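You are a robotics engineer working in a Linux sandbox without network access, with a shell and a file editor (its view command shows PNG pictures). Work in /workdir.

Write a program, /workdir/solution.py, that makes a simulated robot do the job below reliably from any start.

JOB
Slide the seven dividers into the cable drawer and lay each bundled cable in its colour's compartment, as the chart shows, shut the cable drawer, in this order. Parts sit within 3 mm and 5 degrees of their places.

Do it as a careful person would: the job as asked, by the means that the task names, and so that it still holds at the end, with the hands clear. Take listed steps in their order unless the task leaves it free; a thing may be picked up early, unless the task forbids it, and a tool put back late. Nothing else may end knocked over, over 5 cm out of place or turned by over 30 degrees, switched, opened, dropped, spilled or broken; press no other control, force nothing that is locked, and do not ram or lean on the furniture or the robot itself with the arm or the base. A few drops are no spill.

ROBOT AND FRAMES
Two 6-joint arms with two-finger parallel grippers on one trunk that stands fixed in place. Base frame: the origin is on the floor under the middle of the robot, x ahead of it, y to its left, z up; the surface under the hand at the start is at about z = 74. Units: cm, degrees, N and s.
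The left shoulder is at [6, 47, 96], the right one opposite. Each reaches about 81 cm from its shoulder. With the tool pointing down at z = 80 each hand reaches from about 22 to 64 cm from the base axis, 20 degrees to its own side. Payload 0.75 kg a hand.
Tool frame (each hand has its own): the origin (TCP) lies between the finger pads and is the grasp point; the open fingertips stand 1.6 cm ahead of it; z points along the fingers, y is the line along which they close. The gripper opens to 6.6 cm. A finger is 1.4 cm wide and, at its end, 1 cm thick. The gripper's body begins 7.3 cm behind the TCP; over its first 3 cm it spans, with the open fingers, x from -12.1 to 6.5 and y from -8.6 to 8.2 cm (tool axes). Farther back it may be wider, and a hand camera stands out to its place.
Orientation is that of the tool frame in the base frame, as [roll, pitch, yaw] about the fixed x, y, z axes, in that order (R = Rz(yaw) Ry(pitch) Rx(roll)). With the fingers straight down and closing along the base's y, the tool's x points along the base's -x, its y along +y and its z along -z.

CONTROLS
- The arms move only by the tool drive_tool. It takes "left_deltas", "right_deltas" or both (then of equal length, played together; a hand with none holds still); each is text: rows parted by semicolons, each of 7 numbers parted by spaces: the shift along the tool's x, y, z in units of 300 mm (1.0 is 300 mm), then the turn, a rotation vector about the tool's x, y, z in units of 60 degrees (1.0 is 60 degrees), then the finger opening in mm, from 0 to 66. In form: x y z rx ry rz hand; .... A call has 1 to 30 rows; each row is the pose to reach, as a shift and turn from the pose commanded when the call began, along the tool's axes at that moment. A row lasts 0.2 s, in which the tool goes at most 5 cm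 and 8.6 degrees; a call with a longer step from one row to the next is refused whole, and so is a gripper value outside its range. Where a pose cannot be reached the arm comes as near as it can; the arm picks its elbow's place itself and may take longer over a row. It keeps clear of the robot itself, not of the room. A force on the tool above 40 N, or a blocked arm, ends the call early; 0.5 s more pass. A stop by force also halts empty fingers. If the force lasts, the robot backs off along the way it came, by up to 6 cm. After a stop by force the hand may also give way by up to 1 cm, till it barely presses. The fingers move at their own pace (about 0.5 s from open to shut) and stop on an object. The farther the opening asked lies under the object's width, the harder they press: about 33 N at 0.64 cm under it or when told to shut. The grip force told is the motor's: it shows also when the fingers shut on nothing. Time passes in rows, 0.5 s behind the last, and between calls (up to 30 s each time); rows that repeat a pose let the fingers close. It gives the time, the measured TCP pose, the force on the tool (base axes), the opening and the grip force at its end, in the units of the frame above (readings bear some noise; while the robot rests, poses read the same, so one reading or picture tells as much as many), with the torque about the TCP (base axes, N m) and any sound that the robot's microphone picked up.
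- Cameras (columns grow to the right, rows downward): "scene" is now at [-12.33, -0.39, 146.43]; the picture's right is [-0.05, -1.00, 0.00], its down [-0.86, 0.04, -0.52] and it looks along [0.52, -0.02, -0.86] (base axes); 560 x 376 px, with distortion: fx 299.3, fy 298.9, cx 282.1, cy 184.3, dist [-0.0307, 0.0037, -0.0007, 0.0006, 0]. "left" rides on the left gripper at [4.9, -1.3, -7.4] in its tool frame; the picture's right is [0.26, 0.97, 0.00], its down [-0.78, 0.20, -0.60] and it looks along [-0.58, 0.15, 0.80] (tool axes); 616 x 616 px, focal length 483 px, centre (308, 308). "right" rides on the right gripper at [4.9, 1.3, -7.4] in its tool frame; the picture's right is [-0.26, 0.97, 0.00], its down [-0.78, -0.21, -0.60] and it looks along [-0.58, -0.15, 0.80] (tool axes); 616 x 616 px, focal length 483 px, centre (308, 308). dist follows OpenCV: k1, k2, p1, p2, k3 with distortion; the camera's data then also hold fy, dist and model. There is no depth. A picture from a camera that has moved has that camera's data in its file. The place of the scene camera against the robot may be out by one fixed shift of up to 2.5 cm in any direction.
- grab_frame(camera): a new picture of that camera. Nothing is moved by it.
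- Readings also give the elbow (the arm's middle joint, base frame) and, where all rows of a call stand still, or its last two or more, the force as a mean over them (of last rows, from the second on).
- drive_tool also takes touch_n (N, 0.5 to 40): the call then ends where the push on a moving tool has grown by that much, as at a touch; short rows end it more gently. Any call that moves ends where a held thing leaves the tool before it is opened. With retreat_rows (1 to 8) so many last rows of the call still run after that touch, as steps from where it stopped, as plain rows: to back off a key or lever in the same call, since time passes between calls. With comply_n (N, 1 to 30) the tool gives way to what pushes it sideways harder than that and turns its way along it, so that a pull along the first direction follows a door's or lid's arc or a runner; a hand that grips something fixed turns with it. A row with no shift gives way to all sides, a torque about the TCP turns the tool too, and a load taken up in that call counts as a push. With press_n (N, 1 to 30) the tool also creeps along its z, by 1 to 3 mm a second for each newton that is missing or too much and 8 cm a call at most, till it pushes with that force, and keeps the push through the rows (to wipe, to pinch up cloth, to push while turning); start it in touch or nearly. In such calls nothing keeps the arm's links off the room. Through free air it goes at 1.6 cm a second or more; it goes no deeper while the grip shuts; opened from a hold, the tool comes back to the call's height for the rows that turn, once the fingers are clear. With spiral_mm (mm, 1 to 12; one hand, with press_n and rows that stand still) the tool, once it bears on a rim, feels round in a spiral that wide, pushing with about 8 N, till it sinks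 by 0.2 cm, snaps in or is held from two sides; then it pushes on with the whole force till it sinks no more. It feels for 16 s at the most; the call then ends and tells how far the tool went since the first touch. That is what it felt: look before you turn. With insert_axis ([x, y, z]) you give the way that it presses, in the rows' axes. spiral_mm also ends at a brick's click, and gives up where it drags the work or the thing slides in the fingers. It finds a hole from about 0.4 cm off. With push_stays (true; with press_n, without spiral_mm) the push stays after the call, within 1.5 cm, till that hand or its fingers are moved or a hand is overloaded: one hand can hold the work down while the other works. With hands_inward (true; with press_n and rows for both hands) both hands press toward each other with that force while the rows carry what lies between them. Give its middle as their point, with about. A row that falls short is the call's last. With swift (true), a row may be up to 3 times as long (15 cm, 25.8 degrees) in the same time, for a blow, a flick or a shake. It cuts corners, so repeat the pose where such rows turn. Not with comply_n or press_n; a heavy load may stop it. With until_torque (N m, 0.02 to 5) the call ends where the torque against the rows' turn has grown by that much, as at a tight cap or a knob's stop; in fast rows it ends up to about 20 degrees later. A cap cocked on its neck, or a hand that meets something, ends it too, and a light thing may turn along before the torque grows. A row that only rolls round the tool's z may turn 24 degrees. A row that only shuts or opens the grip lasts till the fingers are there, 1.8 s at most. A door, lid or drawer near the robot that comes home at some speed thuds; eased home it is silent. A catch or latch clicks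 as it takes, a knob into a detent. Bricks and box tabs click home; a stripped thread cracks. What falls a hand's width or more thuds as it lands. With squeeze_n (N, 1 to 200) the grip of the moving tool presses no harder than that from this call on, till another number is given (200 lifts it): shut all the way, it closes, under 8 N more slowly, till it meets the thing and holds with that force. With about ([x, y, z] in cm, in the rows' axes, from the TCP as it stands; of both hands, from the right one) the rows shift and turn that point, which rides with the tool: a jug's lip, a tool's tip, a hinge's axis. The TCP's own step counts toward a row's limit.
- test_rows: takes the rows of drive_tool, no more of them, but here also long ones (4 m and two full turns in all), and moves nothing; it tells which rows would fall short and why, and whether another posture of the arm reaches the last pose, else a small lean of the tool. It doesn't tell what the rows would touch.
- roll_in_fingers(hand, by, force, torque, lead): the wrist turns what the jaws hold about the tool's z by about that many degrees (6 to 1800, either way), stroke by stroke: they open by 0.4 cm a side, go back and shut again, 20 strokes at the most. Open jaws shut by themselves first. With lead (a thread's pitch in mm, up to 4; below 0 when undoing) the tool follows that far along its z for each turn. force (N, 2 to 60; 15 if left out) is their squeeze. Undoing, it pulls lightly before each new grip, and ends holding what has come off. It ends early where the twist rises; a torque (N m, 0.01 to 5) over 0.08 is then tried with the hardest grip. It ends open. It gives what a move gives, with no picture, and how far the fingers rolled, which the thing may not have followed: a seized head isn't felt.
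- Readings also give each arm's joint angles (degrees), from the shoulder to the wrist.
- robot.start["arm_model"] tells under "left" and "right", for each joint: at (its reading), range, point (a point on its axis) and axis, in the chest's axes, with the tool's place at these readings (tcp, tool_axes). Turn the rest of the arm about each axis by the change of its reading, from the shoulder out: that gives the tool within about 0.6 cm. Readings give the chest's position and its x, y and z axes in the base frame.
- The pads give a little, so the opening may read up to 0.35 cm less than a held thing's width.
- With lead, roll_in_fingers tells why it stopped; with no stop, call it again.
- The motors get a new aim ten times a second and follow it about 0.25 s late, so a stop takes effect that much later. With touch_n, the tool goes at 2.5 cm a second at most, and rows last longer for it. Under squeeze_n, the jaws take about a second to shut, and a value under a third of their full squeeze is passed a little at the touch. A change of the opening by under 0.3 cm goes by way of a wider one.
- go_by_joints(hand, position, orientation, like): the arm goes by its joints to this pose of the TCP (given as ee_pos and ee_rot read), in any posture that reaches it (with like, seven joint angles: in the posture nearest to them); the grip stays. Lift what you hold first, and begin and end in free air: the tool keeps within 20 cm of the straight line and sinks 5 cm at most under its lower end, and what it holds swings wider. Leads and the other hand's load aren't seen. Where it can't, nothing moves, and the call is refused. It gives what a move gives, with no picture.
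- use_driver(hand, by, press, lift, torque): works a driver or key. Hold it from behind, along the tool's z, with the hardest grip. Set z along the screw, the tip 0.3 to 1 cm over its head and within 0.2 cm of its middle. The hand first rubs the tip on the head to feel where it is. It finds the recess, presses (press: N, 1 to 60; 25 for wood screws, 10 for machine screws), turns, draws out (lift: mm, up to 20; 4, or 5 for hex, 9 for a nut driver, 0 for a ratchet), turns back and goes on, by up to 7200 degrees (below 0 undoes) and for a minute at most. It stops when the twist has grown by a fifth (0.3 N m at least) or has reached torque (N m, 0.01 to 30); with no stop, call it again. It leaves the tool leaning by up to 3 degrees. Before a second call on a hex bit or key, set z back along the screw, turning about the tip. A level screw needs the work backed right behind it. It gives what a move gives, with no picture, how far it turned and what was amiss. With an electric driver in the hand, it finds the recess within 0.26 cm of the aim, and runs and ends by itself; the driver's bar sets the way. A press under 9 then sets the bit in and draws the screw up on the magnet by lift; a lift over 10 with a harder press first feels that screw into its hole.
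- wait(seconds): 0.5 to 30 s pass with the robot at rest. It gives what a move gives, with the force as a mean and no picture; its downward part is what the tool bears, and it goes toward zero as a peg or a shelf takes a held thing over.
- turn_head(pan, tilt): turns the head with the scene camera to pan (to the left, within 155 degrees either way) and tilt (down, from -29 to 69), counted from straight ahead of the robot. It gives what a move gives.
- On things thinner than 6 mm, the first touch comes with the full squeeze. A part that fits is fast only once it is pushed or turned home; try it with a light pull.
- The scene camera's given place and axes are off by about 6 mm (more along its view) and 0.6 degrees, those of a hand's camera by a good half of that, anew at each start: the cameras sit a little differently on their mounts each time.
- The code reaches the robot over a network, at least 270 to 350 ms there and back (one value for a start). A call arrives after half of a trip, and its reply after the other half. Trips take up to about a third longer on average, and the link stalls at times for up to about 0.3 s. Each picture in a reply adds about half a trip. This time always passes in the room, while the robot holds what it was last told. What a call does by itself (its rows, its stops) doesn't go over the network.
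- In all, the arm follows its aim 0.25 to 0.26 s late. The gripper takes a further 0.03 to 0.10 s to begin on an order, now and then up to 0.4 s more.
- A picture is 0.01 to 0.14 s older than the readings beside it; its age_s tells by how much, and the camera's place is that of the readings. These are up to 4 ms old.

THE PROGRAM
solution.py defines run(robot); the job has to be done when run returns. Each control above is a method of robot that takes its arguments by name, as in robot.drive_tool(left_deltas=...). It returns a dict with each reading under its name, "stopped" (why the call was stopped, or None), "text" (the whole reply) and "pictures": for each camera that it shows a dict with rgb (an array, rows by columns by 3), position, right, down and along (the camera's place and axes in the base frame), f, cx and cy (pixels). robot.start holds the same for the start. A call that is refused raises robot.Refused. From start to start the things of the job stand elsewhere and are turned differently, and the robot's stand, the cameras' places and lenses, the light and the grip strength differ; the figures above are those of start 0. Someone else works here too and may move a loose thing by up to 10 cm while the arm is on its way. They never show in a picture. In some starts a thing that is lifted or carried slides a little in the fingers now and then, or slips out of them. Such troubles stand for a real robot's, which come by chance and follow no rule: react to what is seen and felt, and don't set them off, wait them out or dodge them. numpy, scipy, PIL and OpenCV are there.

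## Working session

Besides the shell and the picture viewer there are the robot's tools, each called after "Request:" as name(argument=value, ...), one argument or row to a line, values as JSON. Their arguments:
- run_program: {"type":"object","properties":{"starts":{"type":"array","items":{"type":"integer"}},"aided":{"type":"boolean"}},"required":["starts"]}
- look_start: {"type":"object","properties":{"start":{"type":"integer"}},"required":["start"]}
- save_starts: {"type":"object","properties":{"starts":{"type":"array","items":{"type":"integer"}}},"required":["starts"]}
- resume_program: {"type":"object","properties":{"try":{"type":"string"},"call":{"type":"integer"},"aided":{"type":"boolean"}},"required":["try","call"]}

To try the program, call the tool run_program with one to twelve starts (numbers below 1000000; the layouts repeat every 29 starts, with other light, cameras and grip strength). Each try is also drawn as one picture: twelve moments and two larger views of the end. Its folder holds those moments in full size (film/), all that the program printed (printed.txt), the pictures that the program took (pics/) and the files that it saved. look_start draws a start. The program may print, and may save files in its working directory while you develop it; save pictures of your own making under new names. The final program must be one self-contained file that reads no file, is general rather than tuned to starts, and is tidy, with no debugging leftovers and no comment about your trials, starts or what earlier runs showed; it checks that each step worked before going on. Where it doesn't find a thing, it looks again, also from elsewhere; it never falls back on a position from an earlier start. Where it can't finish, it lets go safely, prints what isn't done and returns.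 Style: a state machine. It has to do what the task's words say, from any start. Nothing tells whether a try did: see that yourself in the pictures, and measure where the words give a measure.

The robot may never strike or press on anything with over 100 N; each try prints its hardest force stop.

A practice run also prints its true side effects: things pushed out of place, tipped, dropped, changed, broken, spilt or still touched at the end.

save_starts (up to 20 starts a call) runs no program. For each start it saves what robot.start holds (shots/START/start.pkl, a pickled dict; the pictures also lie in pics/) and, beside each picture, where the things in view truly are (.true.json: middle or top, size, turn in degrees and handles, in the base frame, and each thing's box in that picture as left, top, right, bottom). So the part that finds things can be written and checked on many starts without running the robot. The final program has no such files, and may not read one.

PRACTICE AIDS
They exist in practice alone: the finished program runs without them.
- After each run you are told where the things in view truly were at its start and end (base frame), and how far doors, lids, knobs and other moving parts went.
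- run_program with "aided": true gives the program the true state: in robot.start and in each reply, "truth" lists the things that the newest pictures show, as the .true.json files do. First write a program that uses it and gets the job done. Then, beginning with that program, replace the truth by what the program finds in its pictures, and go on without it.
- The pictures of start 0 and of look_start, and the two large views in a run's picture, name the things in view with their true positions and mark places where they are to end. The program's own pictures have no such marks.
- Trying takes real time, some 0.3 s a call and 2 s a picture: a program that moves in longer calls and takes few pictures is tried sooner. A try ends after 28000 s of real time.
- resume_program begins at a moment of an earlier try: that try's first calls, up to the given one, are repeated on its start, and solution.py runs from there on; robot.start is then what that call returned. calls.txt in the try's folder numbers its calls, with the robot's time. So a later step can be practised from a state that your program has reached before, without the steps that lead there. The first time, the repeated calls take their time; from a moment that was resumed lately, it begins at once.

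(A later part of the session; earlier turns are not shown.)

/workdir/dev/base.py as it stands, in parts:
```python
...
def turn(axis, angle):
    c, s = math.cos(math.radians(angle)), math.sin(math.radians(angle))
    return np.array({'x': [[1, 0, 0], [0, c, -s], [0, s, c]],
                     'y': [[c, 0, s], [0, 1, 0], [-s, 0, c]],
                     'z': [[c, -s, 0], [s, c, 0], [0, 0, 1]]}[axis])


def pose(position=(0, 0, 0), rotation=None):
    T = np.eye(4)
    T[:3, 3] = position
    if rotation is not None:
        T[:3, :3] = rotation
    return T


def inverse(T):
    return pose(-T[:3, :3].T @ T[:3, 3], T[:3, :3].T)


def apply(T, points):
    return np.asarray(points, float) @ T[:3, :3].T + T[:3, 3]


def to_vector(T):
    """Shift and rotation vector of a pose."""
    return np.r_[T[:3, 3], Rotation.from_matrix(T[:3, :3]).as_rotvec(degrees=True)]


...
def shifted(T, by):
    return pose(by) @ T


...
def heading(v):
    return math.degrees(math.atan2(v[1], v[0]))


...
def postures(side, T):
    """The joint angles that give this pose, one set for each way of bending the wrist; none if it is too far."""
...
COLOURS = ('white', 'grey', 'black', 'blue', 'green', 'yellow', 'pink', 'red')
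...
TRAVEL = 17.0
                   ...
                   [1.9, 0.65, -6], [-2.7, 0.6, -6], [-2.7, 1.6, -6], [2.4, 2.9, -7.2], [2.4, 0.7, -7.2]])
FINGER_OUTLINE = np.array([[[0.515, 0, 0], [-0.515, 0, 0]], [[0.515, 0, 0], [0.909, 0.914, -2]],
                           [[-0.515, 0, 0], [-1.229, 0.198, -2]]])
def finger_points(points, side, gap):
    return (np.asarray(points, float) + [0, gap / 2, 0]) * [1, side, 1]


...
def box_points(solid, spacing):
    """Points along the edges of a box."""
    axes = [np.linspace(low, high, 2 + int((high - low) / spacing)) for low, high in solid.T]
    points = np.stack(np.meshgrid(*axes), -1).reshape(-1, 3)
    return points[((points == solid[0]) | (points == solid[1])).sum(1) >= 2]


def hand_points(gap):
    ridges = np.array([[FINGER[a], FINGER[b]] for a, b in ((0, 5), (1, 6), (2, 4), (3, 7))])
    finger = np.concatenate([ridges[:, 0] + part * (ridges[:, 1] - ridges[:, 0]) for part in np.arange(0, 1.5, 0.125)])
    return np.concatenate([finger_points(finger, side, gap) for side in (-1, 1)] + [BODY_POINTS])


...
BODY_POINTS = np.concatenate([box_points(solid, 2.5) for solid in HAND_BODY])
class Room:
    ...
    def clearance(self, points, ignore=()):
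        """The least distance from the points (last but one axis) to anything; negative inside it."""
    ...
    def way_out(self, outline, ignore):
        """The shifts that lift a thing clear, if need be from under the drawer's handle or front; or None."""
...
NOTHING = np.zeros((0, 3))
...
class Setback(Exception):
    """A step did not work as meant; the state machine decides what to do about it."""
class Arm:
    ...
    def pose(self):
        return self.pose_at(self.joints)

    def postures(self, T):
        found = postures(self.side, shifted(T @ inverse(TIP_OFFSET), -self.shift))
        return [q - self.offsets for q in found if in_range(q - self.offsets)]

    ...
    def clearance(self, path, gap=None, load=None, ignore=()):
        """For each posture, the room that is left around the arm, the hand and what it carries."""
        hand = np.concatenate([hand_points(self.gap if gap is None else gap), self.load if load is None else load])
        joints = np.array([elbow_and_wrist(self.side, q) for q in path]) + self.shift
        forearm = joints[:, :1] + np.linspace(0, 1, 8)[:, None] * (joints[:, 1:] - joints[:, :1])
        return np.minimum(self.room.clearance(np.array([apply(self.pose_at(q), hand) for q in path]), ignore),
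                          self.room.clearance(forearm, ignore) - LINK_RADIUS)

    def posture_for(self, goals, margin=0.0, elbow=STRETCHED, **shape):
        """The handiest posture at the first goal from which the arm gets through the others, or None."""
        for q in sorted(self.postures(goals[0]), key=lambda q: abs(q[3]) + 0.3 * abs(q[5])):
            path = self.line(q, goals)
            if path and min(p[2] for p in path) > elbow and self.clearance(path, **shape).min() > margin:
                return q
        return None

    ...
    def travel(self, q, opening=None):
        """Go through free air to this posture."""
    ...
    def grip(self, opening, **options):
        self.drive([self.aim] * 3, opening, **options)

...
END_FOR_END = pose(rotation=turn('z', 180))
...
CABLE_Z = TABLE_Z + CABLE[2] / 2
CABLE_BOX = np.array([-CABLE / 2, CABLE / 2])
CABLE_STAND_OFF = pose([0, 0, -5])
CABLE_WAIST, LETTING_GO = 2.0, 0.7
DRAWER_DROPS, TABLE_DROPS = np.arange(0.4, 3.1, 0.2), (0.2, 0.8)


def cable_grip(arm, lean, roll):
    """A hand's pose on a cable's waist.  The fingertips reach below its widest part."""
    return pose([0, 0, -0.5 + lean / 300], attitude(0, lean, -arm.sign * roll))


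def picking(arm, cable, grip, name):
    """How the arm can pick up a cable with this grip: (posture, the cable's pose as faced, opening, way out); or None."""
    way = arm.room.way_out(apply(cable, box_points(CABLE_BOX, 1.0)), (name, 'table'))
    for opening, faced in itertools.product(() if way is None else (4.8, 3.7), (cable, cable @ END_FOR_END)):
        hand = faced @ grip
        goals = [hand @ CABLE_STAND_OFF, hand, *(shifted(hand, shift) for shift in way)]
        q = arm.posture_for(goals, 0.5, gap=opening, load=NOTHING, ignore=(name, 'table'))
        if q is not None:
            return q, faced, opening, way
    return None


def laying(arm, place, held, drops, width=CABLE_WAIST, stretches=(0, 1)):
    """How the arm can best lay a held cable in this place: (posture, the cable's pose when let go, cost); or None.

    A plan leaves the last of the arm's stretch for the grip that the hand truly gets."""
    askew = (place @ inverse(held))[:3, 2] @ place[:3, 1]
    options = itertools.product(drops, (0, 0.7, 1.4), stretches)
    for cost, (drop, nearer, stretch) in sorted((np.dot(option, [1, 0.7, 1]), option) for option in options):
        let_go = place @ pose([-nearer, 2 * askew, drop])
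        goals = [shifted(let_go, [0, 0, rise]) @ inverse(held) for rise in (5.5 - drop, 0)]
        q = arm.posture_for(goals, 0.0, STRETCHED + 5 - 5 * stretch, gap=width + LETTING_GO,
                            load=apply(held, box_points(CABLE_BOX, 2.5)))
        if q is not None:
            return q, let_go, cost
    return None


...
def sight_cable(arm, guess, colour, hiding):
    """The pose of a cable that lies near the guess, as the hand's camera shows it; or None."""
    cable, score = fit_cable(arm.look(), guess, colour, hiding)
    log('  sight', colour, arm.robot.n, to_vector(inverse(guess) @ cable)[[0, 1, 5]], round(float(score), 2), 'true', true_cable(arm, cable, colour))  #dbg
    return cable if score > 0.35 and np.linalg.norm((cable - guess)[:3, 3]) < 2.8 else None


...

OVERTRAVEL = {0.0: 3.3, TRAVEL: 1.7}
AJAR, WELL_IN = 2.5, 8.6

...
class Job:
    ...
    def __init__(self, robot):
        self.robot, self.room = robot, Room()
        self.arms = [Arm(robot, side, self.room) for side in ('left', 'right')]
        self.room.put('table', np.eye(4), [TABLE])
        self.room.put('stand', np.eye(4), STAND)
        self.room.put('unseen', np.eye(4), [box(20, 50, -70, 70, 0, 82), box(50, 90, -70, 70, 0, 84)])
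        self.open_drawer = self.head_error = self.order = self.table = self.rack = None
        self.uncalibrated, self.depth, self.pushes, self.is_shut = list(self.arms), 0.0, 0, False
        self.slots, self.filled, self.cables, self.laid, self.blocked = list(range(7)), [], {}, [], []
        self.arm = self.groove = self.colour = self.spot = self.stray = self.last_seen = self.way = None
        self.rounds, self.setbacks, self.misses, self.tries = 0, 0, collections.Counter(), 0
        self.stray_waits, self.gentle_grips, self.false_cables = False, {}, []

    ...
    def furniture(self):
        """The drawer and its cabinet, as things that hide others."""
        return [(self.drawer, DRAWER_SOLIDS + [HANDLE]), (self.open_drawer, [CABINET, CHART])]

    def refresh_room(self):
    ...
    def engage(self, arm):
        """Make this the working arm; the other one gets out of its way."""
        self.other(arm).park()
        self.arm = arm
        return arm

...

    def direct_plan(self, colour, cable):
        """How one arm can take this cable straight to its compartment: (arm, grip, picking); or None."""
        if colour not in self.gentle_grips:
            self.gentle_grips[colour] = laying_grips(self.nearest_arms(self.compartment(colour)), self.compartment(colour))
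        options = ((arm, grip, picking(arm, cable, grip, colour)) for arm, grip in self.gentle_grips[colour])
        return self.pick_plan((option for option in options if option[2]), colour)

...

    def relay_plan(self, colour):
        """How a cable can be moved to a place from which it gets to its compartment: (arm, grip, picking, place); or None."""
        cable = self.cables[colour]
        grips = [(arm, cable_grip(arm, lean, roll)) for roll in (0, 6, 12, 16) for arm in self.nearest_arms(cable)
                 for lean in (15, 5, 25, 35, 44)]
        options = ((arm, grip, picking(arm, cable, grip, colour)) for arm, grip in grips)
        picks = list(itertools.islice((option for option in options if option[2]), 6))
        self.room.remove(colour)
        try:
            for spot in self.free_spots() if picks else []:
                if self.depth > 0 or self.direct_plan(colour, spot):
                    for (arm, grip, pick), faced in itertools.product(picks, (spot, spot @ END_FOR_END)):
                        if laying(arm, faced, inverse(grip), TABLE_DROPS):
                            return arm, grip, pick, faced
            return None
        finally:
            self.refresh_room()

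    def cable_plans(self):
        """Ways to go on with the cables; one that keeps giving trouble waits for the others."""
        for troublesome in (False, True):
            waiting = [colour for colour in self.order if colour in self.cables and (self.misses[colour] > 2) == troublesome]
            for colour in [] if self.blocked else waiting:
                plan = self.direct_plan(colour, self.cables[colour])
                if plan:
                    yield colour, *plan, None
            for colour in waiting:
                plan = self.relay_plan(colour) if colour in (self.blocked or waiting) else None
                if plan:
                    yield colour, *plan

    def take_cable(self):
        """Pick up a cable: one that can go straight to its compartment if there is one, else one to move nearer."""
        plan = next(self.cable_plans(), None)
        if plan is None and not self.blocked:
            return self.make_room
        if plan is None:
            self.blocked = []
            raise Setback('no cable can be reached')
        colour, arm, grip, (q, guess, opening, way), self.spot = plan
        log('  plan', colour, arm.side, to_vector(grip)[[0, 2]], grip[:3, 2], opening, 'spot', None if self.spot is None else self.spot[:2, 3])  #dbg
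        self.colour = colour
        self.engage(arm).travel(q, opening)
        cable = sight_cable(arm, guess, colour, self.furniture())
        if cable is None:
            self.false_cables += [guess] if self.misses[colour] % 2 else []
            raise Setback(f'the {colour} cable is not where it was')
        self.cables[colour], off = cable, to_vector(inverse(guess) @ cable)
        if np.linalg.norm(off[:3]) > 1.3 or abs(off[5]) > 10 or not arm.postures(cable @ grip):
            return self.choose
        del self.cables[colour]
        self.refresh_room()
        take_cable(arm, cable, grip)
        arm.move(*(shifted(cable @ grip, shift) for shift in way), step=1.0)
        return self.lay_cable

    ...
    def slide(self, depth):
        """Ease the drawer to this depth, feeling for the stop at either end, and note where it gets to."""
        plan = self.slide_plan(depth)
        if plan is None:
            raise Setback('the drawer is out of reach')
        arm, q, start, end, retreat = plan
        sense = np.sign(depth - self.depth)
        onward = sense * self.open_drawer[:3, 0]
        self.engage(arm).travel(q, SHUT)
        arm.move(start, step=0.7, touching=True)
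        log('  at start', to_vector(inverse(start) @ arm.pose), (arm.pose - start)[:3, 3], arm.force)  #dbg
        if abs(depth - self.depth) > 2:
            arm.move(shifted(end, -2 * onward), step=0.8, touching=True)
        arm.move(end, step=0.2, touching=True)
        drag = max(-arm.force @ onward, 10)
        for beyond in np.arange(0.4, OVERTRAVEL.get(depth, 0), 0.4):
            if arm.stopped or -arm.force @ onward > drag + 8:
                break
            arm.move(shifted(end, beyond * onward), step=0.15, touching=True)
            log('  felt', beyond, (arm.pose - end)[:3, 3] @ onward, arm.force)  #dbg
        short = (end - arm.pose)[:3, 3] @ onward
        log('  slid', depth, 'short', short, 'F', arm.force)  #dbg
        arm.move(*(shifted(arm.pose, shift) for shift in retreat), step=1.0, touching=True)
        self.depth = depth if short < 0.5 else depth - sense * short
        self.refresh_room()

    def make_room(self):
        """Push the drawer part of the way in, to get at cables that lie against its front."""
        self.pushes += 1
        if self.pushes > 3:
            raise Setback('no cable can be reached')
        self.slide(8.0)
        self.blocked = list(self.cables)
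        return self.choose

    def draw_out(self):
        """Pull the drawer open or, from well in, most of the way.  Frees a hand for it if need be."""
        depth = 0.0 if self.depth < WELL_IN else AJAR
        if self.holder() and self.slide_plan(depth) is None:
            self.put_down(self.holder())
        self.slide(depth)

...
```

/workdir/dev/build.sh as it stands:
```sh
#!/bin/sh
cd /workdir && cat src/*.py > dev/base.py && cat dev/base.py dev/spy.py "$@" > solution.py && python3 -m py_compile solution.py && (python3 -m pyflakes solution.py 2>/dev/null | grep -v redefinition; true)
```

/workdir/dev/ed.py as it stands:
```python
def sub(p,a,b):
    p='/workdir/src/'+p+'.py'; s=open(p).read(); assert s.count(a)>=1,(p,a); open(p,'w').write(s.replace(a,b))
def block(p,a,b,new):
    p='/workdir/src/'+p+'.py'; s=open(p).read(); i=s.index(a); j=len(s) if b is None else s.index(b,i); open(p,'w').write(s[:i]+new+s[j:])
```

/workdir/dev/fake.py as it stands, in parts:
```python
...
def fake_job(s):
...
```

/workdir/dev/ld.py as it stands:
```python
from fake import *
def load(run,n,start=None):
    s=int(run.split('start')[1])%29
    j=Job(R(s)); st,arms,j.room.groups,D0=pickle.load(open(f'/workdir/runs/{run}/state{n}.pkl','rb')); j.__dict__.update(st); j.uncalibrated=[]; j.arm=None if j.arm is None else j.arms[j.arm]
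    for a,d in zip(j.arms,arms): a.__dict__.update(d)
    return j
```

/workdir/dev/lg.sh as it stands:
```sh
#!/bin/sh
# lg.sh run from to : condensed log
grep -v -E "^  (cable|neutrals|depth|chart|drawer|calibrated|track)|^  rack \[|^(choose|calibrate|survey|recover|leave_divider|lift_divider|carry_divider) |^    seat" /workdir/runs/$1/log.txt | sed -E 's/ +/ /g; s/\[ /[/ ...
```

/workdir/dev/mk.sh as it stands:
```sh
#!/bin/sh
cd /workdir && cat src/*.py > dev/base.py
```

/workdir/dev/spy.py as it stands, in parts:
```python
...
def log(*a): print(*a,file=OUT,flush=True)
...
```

```bash
cd /workdir && cat > dev/e1.py <<'EOF'
import sys; sys.path.insert(0,'dev')
from ed import *
sub('c_shapes','''FINGER_OUTLINE =''','''FINGER_BASE = np.array([[x, y, -6.1] for x in (-1.5, 0.2, 1.9) for y in (3.4, 4.2)])
FINGER_OUTLINE =''')
sub('c_z_room','''    finger = np.concatenate([ridges[:, 0] + part * (ridges[:, 1] - ridges[:, 0]) for part in np.arange(0, 1.5, 0.125)])
    return np.concatenate([finger_points(finger, side, gap) for side in (-1, 1)] + [BODY_POINTS])''',
'''    finger = np.concatenate([ridges[:, 0] + part * (ridges[:, 1] - ridges[:, 0]) for part in np.arange(0, 1.5, 0.125)])
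    return np.concatenate([finger_points(np.r_[finger, FINGER_BASE], side, gap) for side in (-1, 1)] + [BODY_POINTS])''')
sub('i_cables','''DRAWER_DROPS, TABLE_DROPS = np.arange(0.4, 3.1, 0.2), (0.2, 0.8)
''','''DRAWER_DROPS, TABLE_DROPS = np.arange(0.4, 3.1, 0.2), (0.2, 0.8)

# The room that a pick asks for: (the fingers' openings, margin, things that do not count).
ROOMY, CLOSE = ((4.8, 3.7), 0.8, ()), ((3.7, 3.1), 0.4, ())
WITHOUT_DRAWER, BRUSHING = ((4.8, 3.7), 0.8, ('drawer', 'dividers')), ((2.8,), 0.1, ('rack', *COLOURS))
''')
block('i_cables','def picking(','def laying(','''def picking(arm, cable, grip, name, room):
    """How the arm can pick up a cable with this grip: (posture, the cable's pose as faced, opening, way out); or None."""
    openings, margin, ignore = room[0], room[1], (name, 'table', *room[2])
    way = arm.room.way_out(apply(cable, box_points(CABLE_BOX, 1.0)), ignore)
    for opening, faced in itertools.product(() if way is None else openings, (cable, cable @ END_FOR_END)):
        hand = faced @ grip
        goals = [hand @ CABLE_STAND_OFF, hand, *(shifted(hand, shift) for shift in way)]
        q = arm.posture_for(goals, margin, gap=opening, load=NOTHING, ignore=ignore)
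        if q is not None:
            return q, faced, opening, way
    return None


''')
sub('j_job','def direct_plan(self, colour, cable):','def direct_plan(self, colour, cable, room=ROOMY):')
sub('j_job','''        options = ((arm, grip, picking(arm, cable, grip, colour)) for arm, grip in self.gentle_grips[colour])''',
'''        options = ((arm, grip, picking(arm, cable, grip, colour, room)) for arm, grip in self.gentle_grips[colour])''')
sub('j_job','def relay_plan(self, colour):','def relay_plan(self, colour, room):')
sub('j_job','''picking(arm, cable, grip, colour)) for arm, grip in grips)''','''picking(arm, cable, grip, colour, room)) for arm, grip in grips)''')
block('j_job','    def cable_plans(self):','        del self.cables[colour]','''    def cable_plan(self, *rooms):
        """A way to go on with the cables, or None; one that keeps giving trouble waits for the others."""
        for troublesome, room in itertools.product((False, True), rooms):
            waiting = [colour for colour in self.order if colour in self.cables and (self.misses[colour] > 2) == troublesome]
            for colour in [] if self.blocked else waiting:
                plan = self.direct_plan(colour, self.cables[colour], room)
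                if plan:
                    return colour, *plan, None
            for colour in waiting:
                plan = self.relay_plan(colour, room) if colour in (self.blocked or waiting) else None
                if plan:
                    return colour, *plan
        return None

    def take_cable(self):
        """Pick up a cable: one that can go straight to its compartment if there is one, else one to move nearer."""
        plan = self.cable_plan(ROOMY, CLOSE)
        if plan is None and self.depth < 12 and self.pushes < 4 and self.cable_plan(WITHOUT_DRAWER):
            return self.make_room
        plan = plan or self.cable_plan(BRUSHING)
        if plan is None:
            self.blocked = []
            raise Setback('no cable can be reached')
        colour, arm, grip, (q, guess, opening, way), self.spot = plan
        log('  plan', colour, arm.side, to_vector(grip)[[0, 2]], grip[:3, 2], opening, 'spot', None if self.spot is None else self.spot[:2, 3])  #dbg
        self.colour = colour
        self.engage(arm).travel(q, opening)
        cable = sight_cable(arm, guess, colour, self.furniture())
        if cable is None:
            self.false_cables += [guess] if self.misses[colour] % 2 else []
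            raise Setback(f'the {colour} cable is not where it was')
        tight = self.room.clearance(apply(cable @ grip, hand_points(opening)), (colour, 'table')) < 0.6
        leeway = 0.3 if tight and self.cables[colour] is not self.sighted else 1.3
        self.cables[colour] = self.sighted = cable
        off = to_vector(inverse(guess) @ cable)
        if np.linalg.norm(off[:3]) > leeway or abs(off[5]) > 10 or not arm.postures(cable @ grip):
            return self.choose
''')
sub('j_job','self.last_seen = self.way = None','self.last_seen = self.sighted = self.way = None')
block('j_job','    def make_room(self):','    def draw_out(self):','''    def make_room(self):
        """Push the drawer part of the way in, or further, to get at cables that lie against it."""
        self.pushes += 1
        self.slide(8.0 if self.depth < 4 else 14.0)
        self.blocked = self.blocked or list(self.cables)
        return self.choose

''')
open('/dev/null')
EOF
python3 dev/e1.py && sh dev/mk.sh && for r in 043_start2006 043_start2014; do sh dev/lg.sh $r 1 3000 140 | grep -A14 "^shut"; done; grep -h -A8 "^shut" runs/04[23]_start*/log.txt | grep -E "felt|slid" | cut -c1-90 | head -80
```

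```text
shut 497 1054.9
 at start [-0.19 0.04 0.02 -0.11 -0.4 -0.03] [0.13 0.04 0.14] [-2.9 3.8 4.3]
 felt 0.4 -0.05351584650974391 [-22. 11.2 9.7]
 !! 504 drive_tool stopped in row 8 (left hand): the force on the tool passed its limit at 40 N 
 felt 0.8 -0.11098170004802468 [5.9 -5.6 -2.1]
 slid 17.0 short 0.11098170004802468 F [5.9 -5.6 -2.1]
 route 1.8 0 28 [1.74 10.33]
 anchored 507 False [-1.38 0.37 0.01 0.36 0.26 -1.77]
shut 455 948.2
 at start [-0.29 -0.2 0.01 0.36 -0.42 -0.06] [0.17 -0.2 0.23] [-3.6 -4.1 5.]
 felt 0.4 -0.04462748638256883 [-14.7 -8. 5.9]
 felt 0.8 0.06612072594221946 [-21.1 -9. 8.7]
 !! 462 drive_tool stopped in row 11 (right hand): the force on the tool passed its limit at 40 N 
 felt 1.2000000000000002 0.009722077432640861 [7.6 4.2 -1.7]
 slid 17.0 short -0.009722077432640861 F [7.6 4.2 -1.7]
 route 1.8 0 25 [1.72 10.53]
 anchored 465 False [0.55 0.81 0.01 -0.29 0.26 0.45]
  felt 0.4 -0.019898129794577835 [-13.3  -7.7   5.6]
  felt 0.8 0.05950729699682187 [-17.9  -9.9   7.3]
  felt 1.2000000000000002 0.08392742365490857 [-22.7 -10.7   8.9]
  slid 17.0 short -0.08392742365490857 F [-22.7 -10.7   8.9]
  felt 0.4 -0.17678585249694412 [-13.    6.7   5.5]
  felt 0.8 -0.06975447117554542 [-18.8   9.    8. ]
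  felt 1.2000000000000002 -0.06500724391499109 [-24.4  11.8   9.1]
  slid 17.0 short 0.06500724391499109 F [-24.4  11.8   9.1]
  felt 0.4 0.04390686271298443 [-9.9 -5.9  3.8]
  felt 0.8 0.06147309757398332 [-22.8 -13.4   9.9]
  slid 17.0 short -0.06147309757398332 F [-22.8 -13.4   9.9]
  felt 0.4 -0.5671652884983089 [-15.8   8.7   5.5]
  felt 0.8 -0.1473401885215636 [-12.1   6.1   5.4]
  felt 1.2000000000000002 0.08544449958285898 [-17.3   8.9   4.4]
  felt 1.6 0.11658069916073813 [-28.9  12.6   8.9]
  slid 17.0 short -0.11658069916073813 F [-28.9  12.6   8.9]
  felt 0.4 -0.5291343086986234 [-15.1   8.    4.9]
  felt 0.8 -0.12994830820876924 [-15.9   8.7   5.1]
  felt 1.2000000000000002 0.07329966837319053 [-19.8   9.1   6. ]
  felt 1.6 0.08395533095150572 [-25.3  10.2   7.9]
  slid 17.0 short -0.08395533095150572 F [-25.3  10.2   7.9]
  felt 0.4 -0.048752987057185525 [-11.3  -6.8   5.8]
  felt 0.8 0.04661629512862215 [-21.7 -11.8   8.9]
  slid 17.0 short -0.04661629512862215 F [-21.7 -11.8   8.9]
  felt 0.4 0.09421151897405866 [-17.9  -9.1   7.4]
  felt 0.8 0.11173655988667096 [-27.6 -12.   11.9]
  slid 17.0 short -0.11173655988667096 F [-27.6 -12.   11.9]
  felt 0.4 -0.09472863137727082 [-12.9   7.5   4.3]
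  felt 0.8 -0.022837120355659938 [-22.5   9.4   7.9]
  slid 17.0 short 0.022837120355659938 F [-22.5   9.4   7.9]
  felt 0.4 -0.12070022382182292 [-12.4  -8.8   5.6]
  felt 0.8 0.03660391331872841 [-16.6  -9.6   7.8]
  felt 1.2000000000000002 0.021238513687187627 [-24.1 -11.8   8.3]
  slid 17.0 short -0.021238513687187627 F [-24.1 -11.8   8.3]
  felt 0.4 -0.3434277716484769 [-9.4 -4.3  5.3]
  felt 0.8 0.11104105058728568 [-14.8  -8.    6.2]
  felt 1.2000000000000002 0.0793084073758259 [-22.5 -12.2   8.4]
  slid 17.0 short -0.0793084073758259 F [-22.5 -12.2   8.4]
  felt 0.4 -0.3526548426190474 [-14.    7.4   4.2]
  felt 0.8 -0.0782126530704243 [-21.2  11.6   7.1]
  felt 1.2000000000000002 -0.04924159088739342 [-26.1   9.7  11.7]
  slid 17.0 short 0.04924159088739342 F [-26.1   9.7  11.7]
  felt 0.4 -0.03911857830550031 [-17.1  -7.5   8.2]
  felt 0.8 -0.002360625358125908 [-27.3 -11.   10.5]
  slid 17.0 short 0.002360625358125908 F [-27.3 -11.   10.5]
  felt 0.4 0.03176950999894972 [-15.6  -3.5   6. ]
  felt 0.8 0.0545934568489325 [-26.2  -7.8  10.8]
  slid 17.0 short -0.0545934568489325 F [-26.2  -7.8  10.8]
  felt 0.4 -0.32517036896108353 [-11.5  -5.1   4.8]
  felt 0.8 -0.019468866342626796 [-12.4  -6.4   4.6]
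  felt 1.2000000000000002 0.15082001728021988 [-19.4  -9.9   6.6]
  felt 1.6 0.14573969344999932 [-26.8 -14.7   9.4]
  slid 17.0 short -0.14573969344999932 F [-26.8 -14.7   9.4]
  felt 0.4 -0.018554973430284043 [-12.2  -5.9   5.9]
  felt 0.8 0.06513093523512387 [-22.5  -8.8   9.3]
  slid 17.0 short -0.06513093523512387 F [-22.5  -8.8   9.3]
  felt 0.4 -0.05351584650974391 [-22.   11.2   9.7]
  felt 0.8 -0.11098170004802468 [ 5.9 -5.6 -2.1]
  slid 17.0 short 0.11098170004802468 F [ 5.9 -5.6 -2.1]
  felt 0.4 -0.2818755698884264 [-13.5  -8.6   5.5]
  felt 0.8 0.16655473274916463 [-11.2  -6.9   6.4]
  felt 1.2000000000000002 0.20922047467132174 [-20.  -12.8   7.4]
  felt 1.6 0.22988688214299818 [-25.7 -13.2  12.7]
  slid 17.0 short -0.22988688214299818 F [-25.7 -13.2  12.7]
  felt 0.4 -0.5095592531036982 [-10.7   6.9   4.5]
  felt 0.8 -0.026839020659005973 [-18.   10.9   8.4]
  felt 1.2000000000000002 -0.04895912538548084 [-13.7   5.3   6.7]
  felt 1.6 -0.04765850305288797 [-23.6  13.9   8.1]
  slid 17.0 short 0.04765850305288797 F [-23.6  13.9   8.1]
  felt 0.4 -0.7570978435321933 [-10.8   5.5   5.5]
  felt 0.8 -0.4719702712471153 [-11.8   7.1   2.9]
  felt 1.2000000000000002 -0.1503335378025561 [-10.    4.6   3.9]
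  felt 1.6 0.0547955401858941 [-21.   11.9   5.8]
  slid 17.0 short -0.0547955401858941 F [-21.   11.9   5.8]
  felt 0.4 -0.37285210467151986 [-12.6   6.1   4.7]
  felt 0.8 -0.008074697173202926 [-13.2   4.9   3.9]
  felt 1.2000000000000002 0.09883336918266894 [-21.4   9.1  10. ]
  slid 17.0 short -0.09883336918266894 F [-21.4   9.1  10. ]
  felt 0.4 -0.04462748638256883 [-14.7  -8.    5.9]
  felt 0.8 0.06612072594221946 [-21.1  -9.    8.7]
```

```bash
cd /workdir && cat > dev/e1.py <<'EOF'
import sys; sys.path.insert(0,'dev')
from ed import *
sub('j_job','''        drag = max(-arm.force @ onward, 10)
        for beyond in np.arange(0.4, OVERTRAVEL.get(depth, 0), 0.4):
            if arm.stopped or -arm.force @ onward > drag + 8:
''','''        for beyond in np.arange(0.33, OVERTRAVEL.get(depth, 0), 0.33):
            if arm.stopped or -arm.force @ onward > FORCE_AT_STOP:
''')
sub('i_cables','''OVERTRAVEL = {0.0: 3.3, TRAVEL: 1.7}
''','''OVERTRAVEL, FORCE_AT_STOP = {0.0: 3.4, TRAVEL: 1.7}, 18
''')
EOF
python3 dev/e1.py && sh dev/mk.sh && cat > dev/t_g.py <<'EOF'
import sys,time; sys.path.insert(0,'dev')
from ld import *
def show(j,p):
    if p is None: return None
    colour,arm,grip,(q,guess,opening,way),spot=p
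    return colour,arm.side,grip[:3,2].round(2),opening,None if spot is None else spot[:2,3].round(1)
for n in (406,573):
    j=load('043_start2015',n); j.sighted=None; j.gentle_grips={}
    if n==406: j.cables={'red':pose([53.48,20.42,CABLE_Z],turn('z',-29))}
    j.refresh_room(); j.misses.clear()
    for nm in 'ROOMY CLOSE WITHOUT_DRAWER BRUSHING'.split():
        t=time.time(); print(n,nm,show(j,j.cable_plan(getattr(base,nm))),round(time.time()-t,1))
EOF
python3 dev/t_g.py
```

```text
406 ROOMY ('red', 'left', array([ 0.26, -0.27, -0.93]), 3.7, array([35.7,  0. ])) 1.9
406 CLOSE ('red', 'left', array([ 0.26, -0.2 , -0.94]), 3.1, array([35.7,  0. ])) 0.5
406 WITHOUT_DRAWER ('red', 'left', array([ 0.26,  0.  , -0.97]), 4.8, array([35.7,  0. ])) 0.1
406 BRUSHING ('red', 'left', array([ 0.26, -0.1 , -0.96]), 2.8, array([35.7,  0. ])) 0.3
573 ROOMY None 5.2
573 CLOSE ('blue', 'right', array([ 0.26,  0.1 , -0.96]), 3.1, array([35.7,  0. ])) 2.5
573 WITHOUT_DRAWER None 2.6
573 BRUSHING ('blue', 'right', array([ 0.53,  0.  , -0.85]), 2.8, None) 0.0
```

```bash
cd /workdir && cat > dev/t_sweep.py <<'EOF'
import sys,time; sys.path.insert(0,'dev')
from ld import *
cache={}
def play(j):
    out=[]
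    for _ in range(40):
        if not j.cables: return out
        if j.depth>0 and not j.blocked: j.depth=0; out.append('open')
        j.refresh_room(); tier='R'; p=j.cable_plan(ROOMY)
        if p is None: tier='C'; p=j.cable_plan(CLOSE)
        if p is None and j.depth<12 and j.pushes<4 and j.cable_plan(WITHOUT_DRAWER):
            j.pushes+=1; j.depth=8.0 if j.depth<4 else 14.0; j.blocked=j.blocked or list(j.cables); out.append(f'push{j.depth:.0f}'); continue
        if p is None: tier='B'; p=j.cable_plan(BRUSHING)
        if p is None:
            if j.blocked: j.blocked=[]; out.append('unblock'); continue
            return out+['FAIL',{c:(T[:2,3].round(1).tolist(),round(heading(T[:3,0]))) for c,T in j.cables.items()}]
        colour,arm,grip,pick,spot=p
        if tier!='R' or spot is not None: out.append(colour[:2]+':'+tier+('*' if spot is not None else ''))
        if spot is None: del j.cables[colour]
        else: j.cables[colour]=spot; j.blocked=[c for c in j.blocked if c!=colour]
    return out+['LOOP']
mode,part=sys.argv[1],int(sys.argv[2])
for s in range(part,29 if mode=='true' else 200,2):
    rng=np.random.default_rng(s); j=fake_job(s%29); j.filled=list(range(7)); j.slots=[]
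    j.gentle_grips={}
    if mode=='true':
        j.rack=shifted(j.rack,[*rng.normal(0,0.6,2),0])
        j.cables={c:shifted(T,[*rng.normal(0,0.4,2),0]) for c,T in j.cables.items()}
    else:
        old=j.cables; j.cables={}; j.refresh_room()
        for c,T in old.items():
            for k in range(500):
                r=10*rng.random()**.5; a=rng.random()*6.28; U=pose([T[0,3]+r*np.cos(a),T[1,3]+r*np.sin(a),CABLE_Z],turn('z',rng.random()*360))
                P=apply(U,box_points(CABLE_BOX,1.0))
                if j.room.clearance(P,('table',))>0.2 and P[:,0].min()>j.open_drawer[0,3]-32 and U[0,3]<57 and abs(U[1,3])<52: break
            j.cables[c]=U; j.refresh_room()
    t=time.time(); print(s,play(j),round(time.time()-t),flush=True)
EOF
(python3 dev/t_sweep.py true 0 > dev/sw0.txt 2>&1 &  python3 dev/t_sweep.py true 1 > dev/sw1.txt 2>&1; wait); sort -n dev/sw0.txt dev/sw1.txt
```

```text
0 ['gr:R*', 'ye:R*', 're:R*', 'push8', 'wh:R*', 'open'] 26
1 ['wh:R*', 'bl:R*', 'ye:R*', 're:R*', 'push8', 'gr:R*', 'open'] 33
2 ['wh:R*', 'gr:R*', 'gr:R*', 'pi:R*', 're:R*'] 20
3 ['wh:R*', 'gr:R*', 'ye:R*', 'pi:R*', 're:R*'] 39
4 ['wh:R*', 'bl:R*', 'ye:R*', 'push8', 'gr:R*', 're:R*', 'open', 're:R*'] 53
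5 ['gr:R*', 'ye:R*', 'pi:R*', 're:R*', 'wh:C'] 34
6 ['gr:R*', 'ye:R*', 'pi:R*', 'bl:C*', 'push8', 're:R*', 'open'] 57
7 ['gr:R*', 'ye:R*', 're:R*', 'push8', 'bl:R*', 'open'] 35
8 ['gr:R*', 'ye:R*', 'pi:R*', 're:R*'] 19
9 ['gr:R*', 'ye:R*', 're:R*', 'push8', 'pi:R*', 'open'] 31
10 ['ye:R*', 're:R*'] 26
11 ['pi:R*', 're:R*'] 19
12 ['gr:R*', 'bl:R*', 'gr:R*', 'ye:R*', 're:R*'] 26
13 ['gr:R*', 'bl:R*', 'ye:R*', 're:C*'] 26
14 ['gr:R*', 'ye:R*', 're:R*'] 20
15 ['pi:R*', 're:R*'] 16
16 ['re:R*', 'push8', 'pi:R*', 'open'] 20
17 ['gr:R*', 'bl:R*', 'gr:R*', 're:R*'] 25
18 ['wh:R*', 'gr:R*', 'ye:R*', 'pi:R*'] 17
19 ['gr:R*', 'ye:R*', 'pi:R*', 're:R*'] 17
20 ['pi:R*', 're:R*'] 18
21 ['wh:R*', 'gr:R*', 'gr:R*', 'ye:R*', 're:R*'] 16
22 ['wh:R*', 'ye:R*', 'push8', 'gr:R*', 'gr:R*', 'open'] 25
23 ['gr:R*', 'ye:R*', 're:R*', 'push8', 'pi:R*', 'open'] 27
24 ['ye:R*', 're:C*', 'push8', 'pi:R*', 'open'] 23
25 ['wh:R*', 'gr:R*', 'gr:R*', 'ye:R*', 'pi:R*'] 15
26 ['bl:R*', 'gr:R*', 'ye:R*', 'pi:R*', 're:R*', 'wh:C*'] 17
27 ['gr:R*', 'bl:R*', 'ye:R*', 're:R*'] 16
28 ['gr:R*', 'bl:R*', 'gr:R*', 'ye:R*'] 6
```

```bash
cd /workdir && sh dev/build.sh && rm -rf keep/src_044 && cp -r src keep/src_044 && (nohup nice -n 19 python3 dev/t_sweep.py rand 0 > dev/sw0.txt 2>&1 &)
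```

```text
(no output)
```

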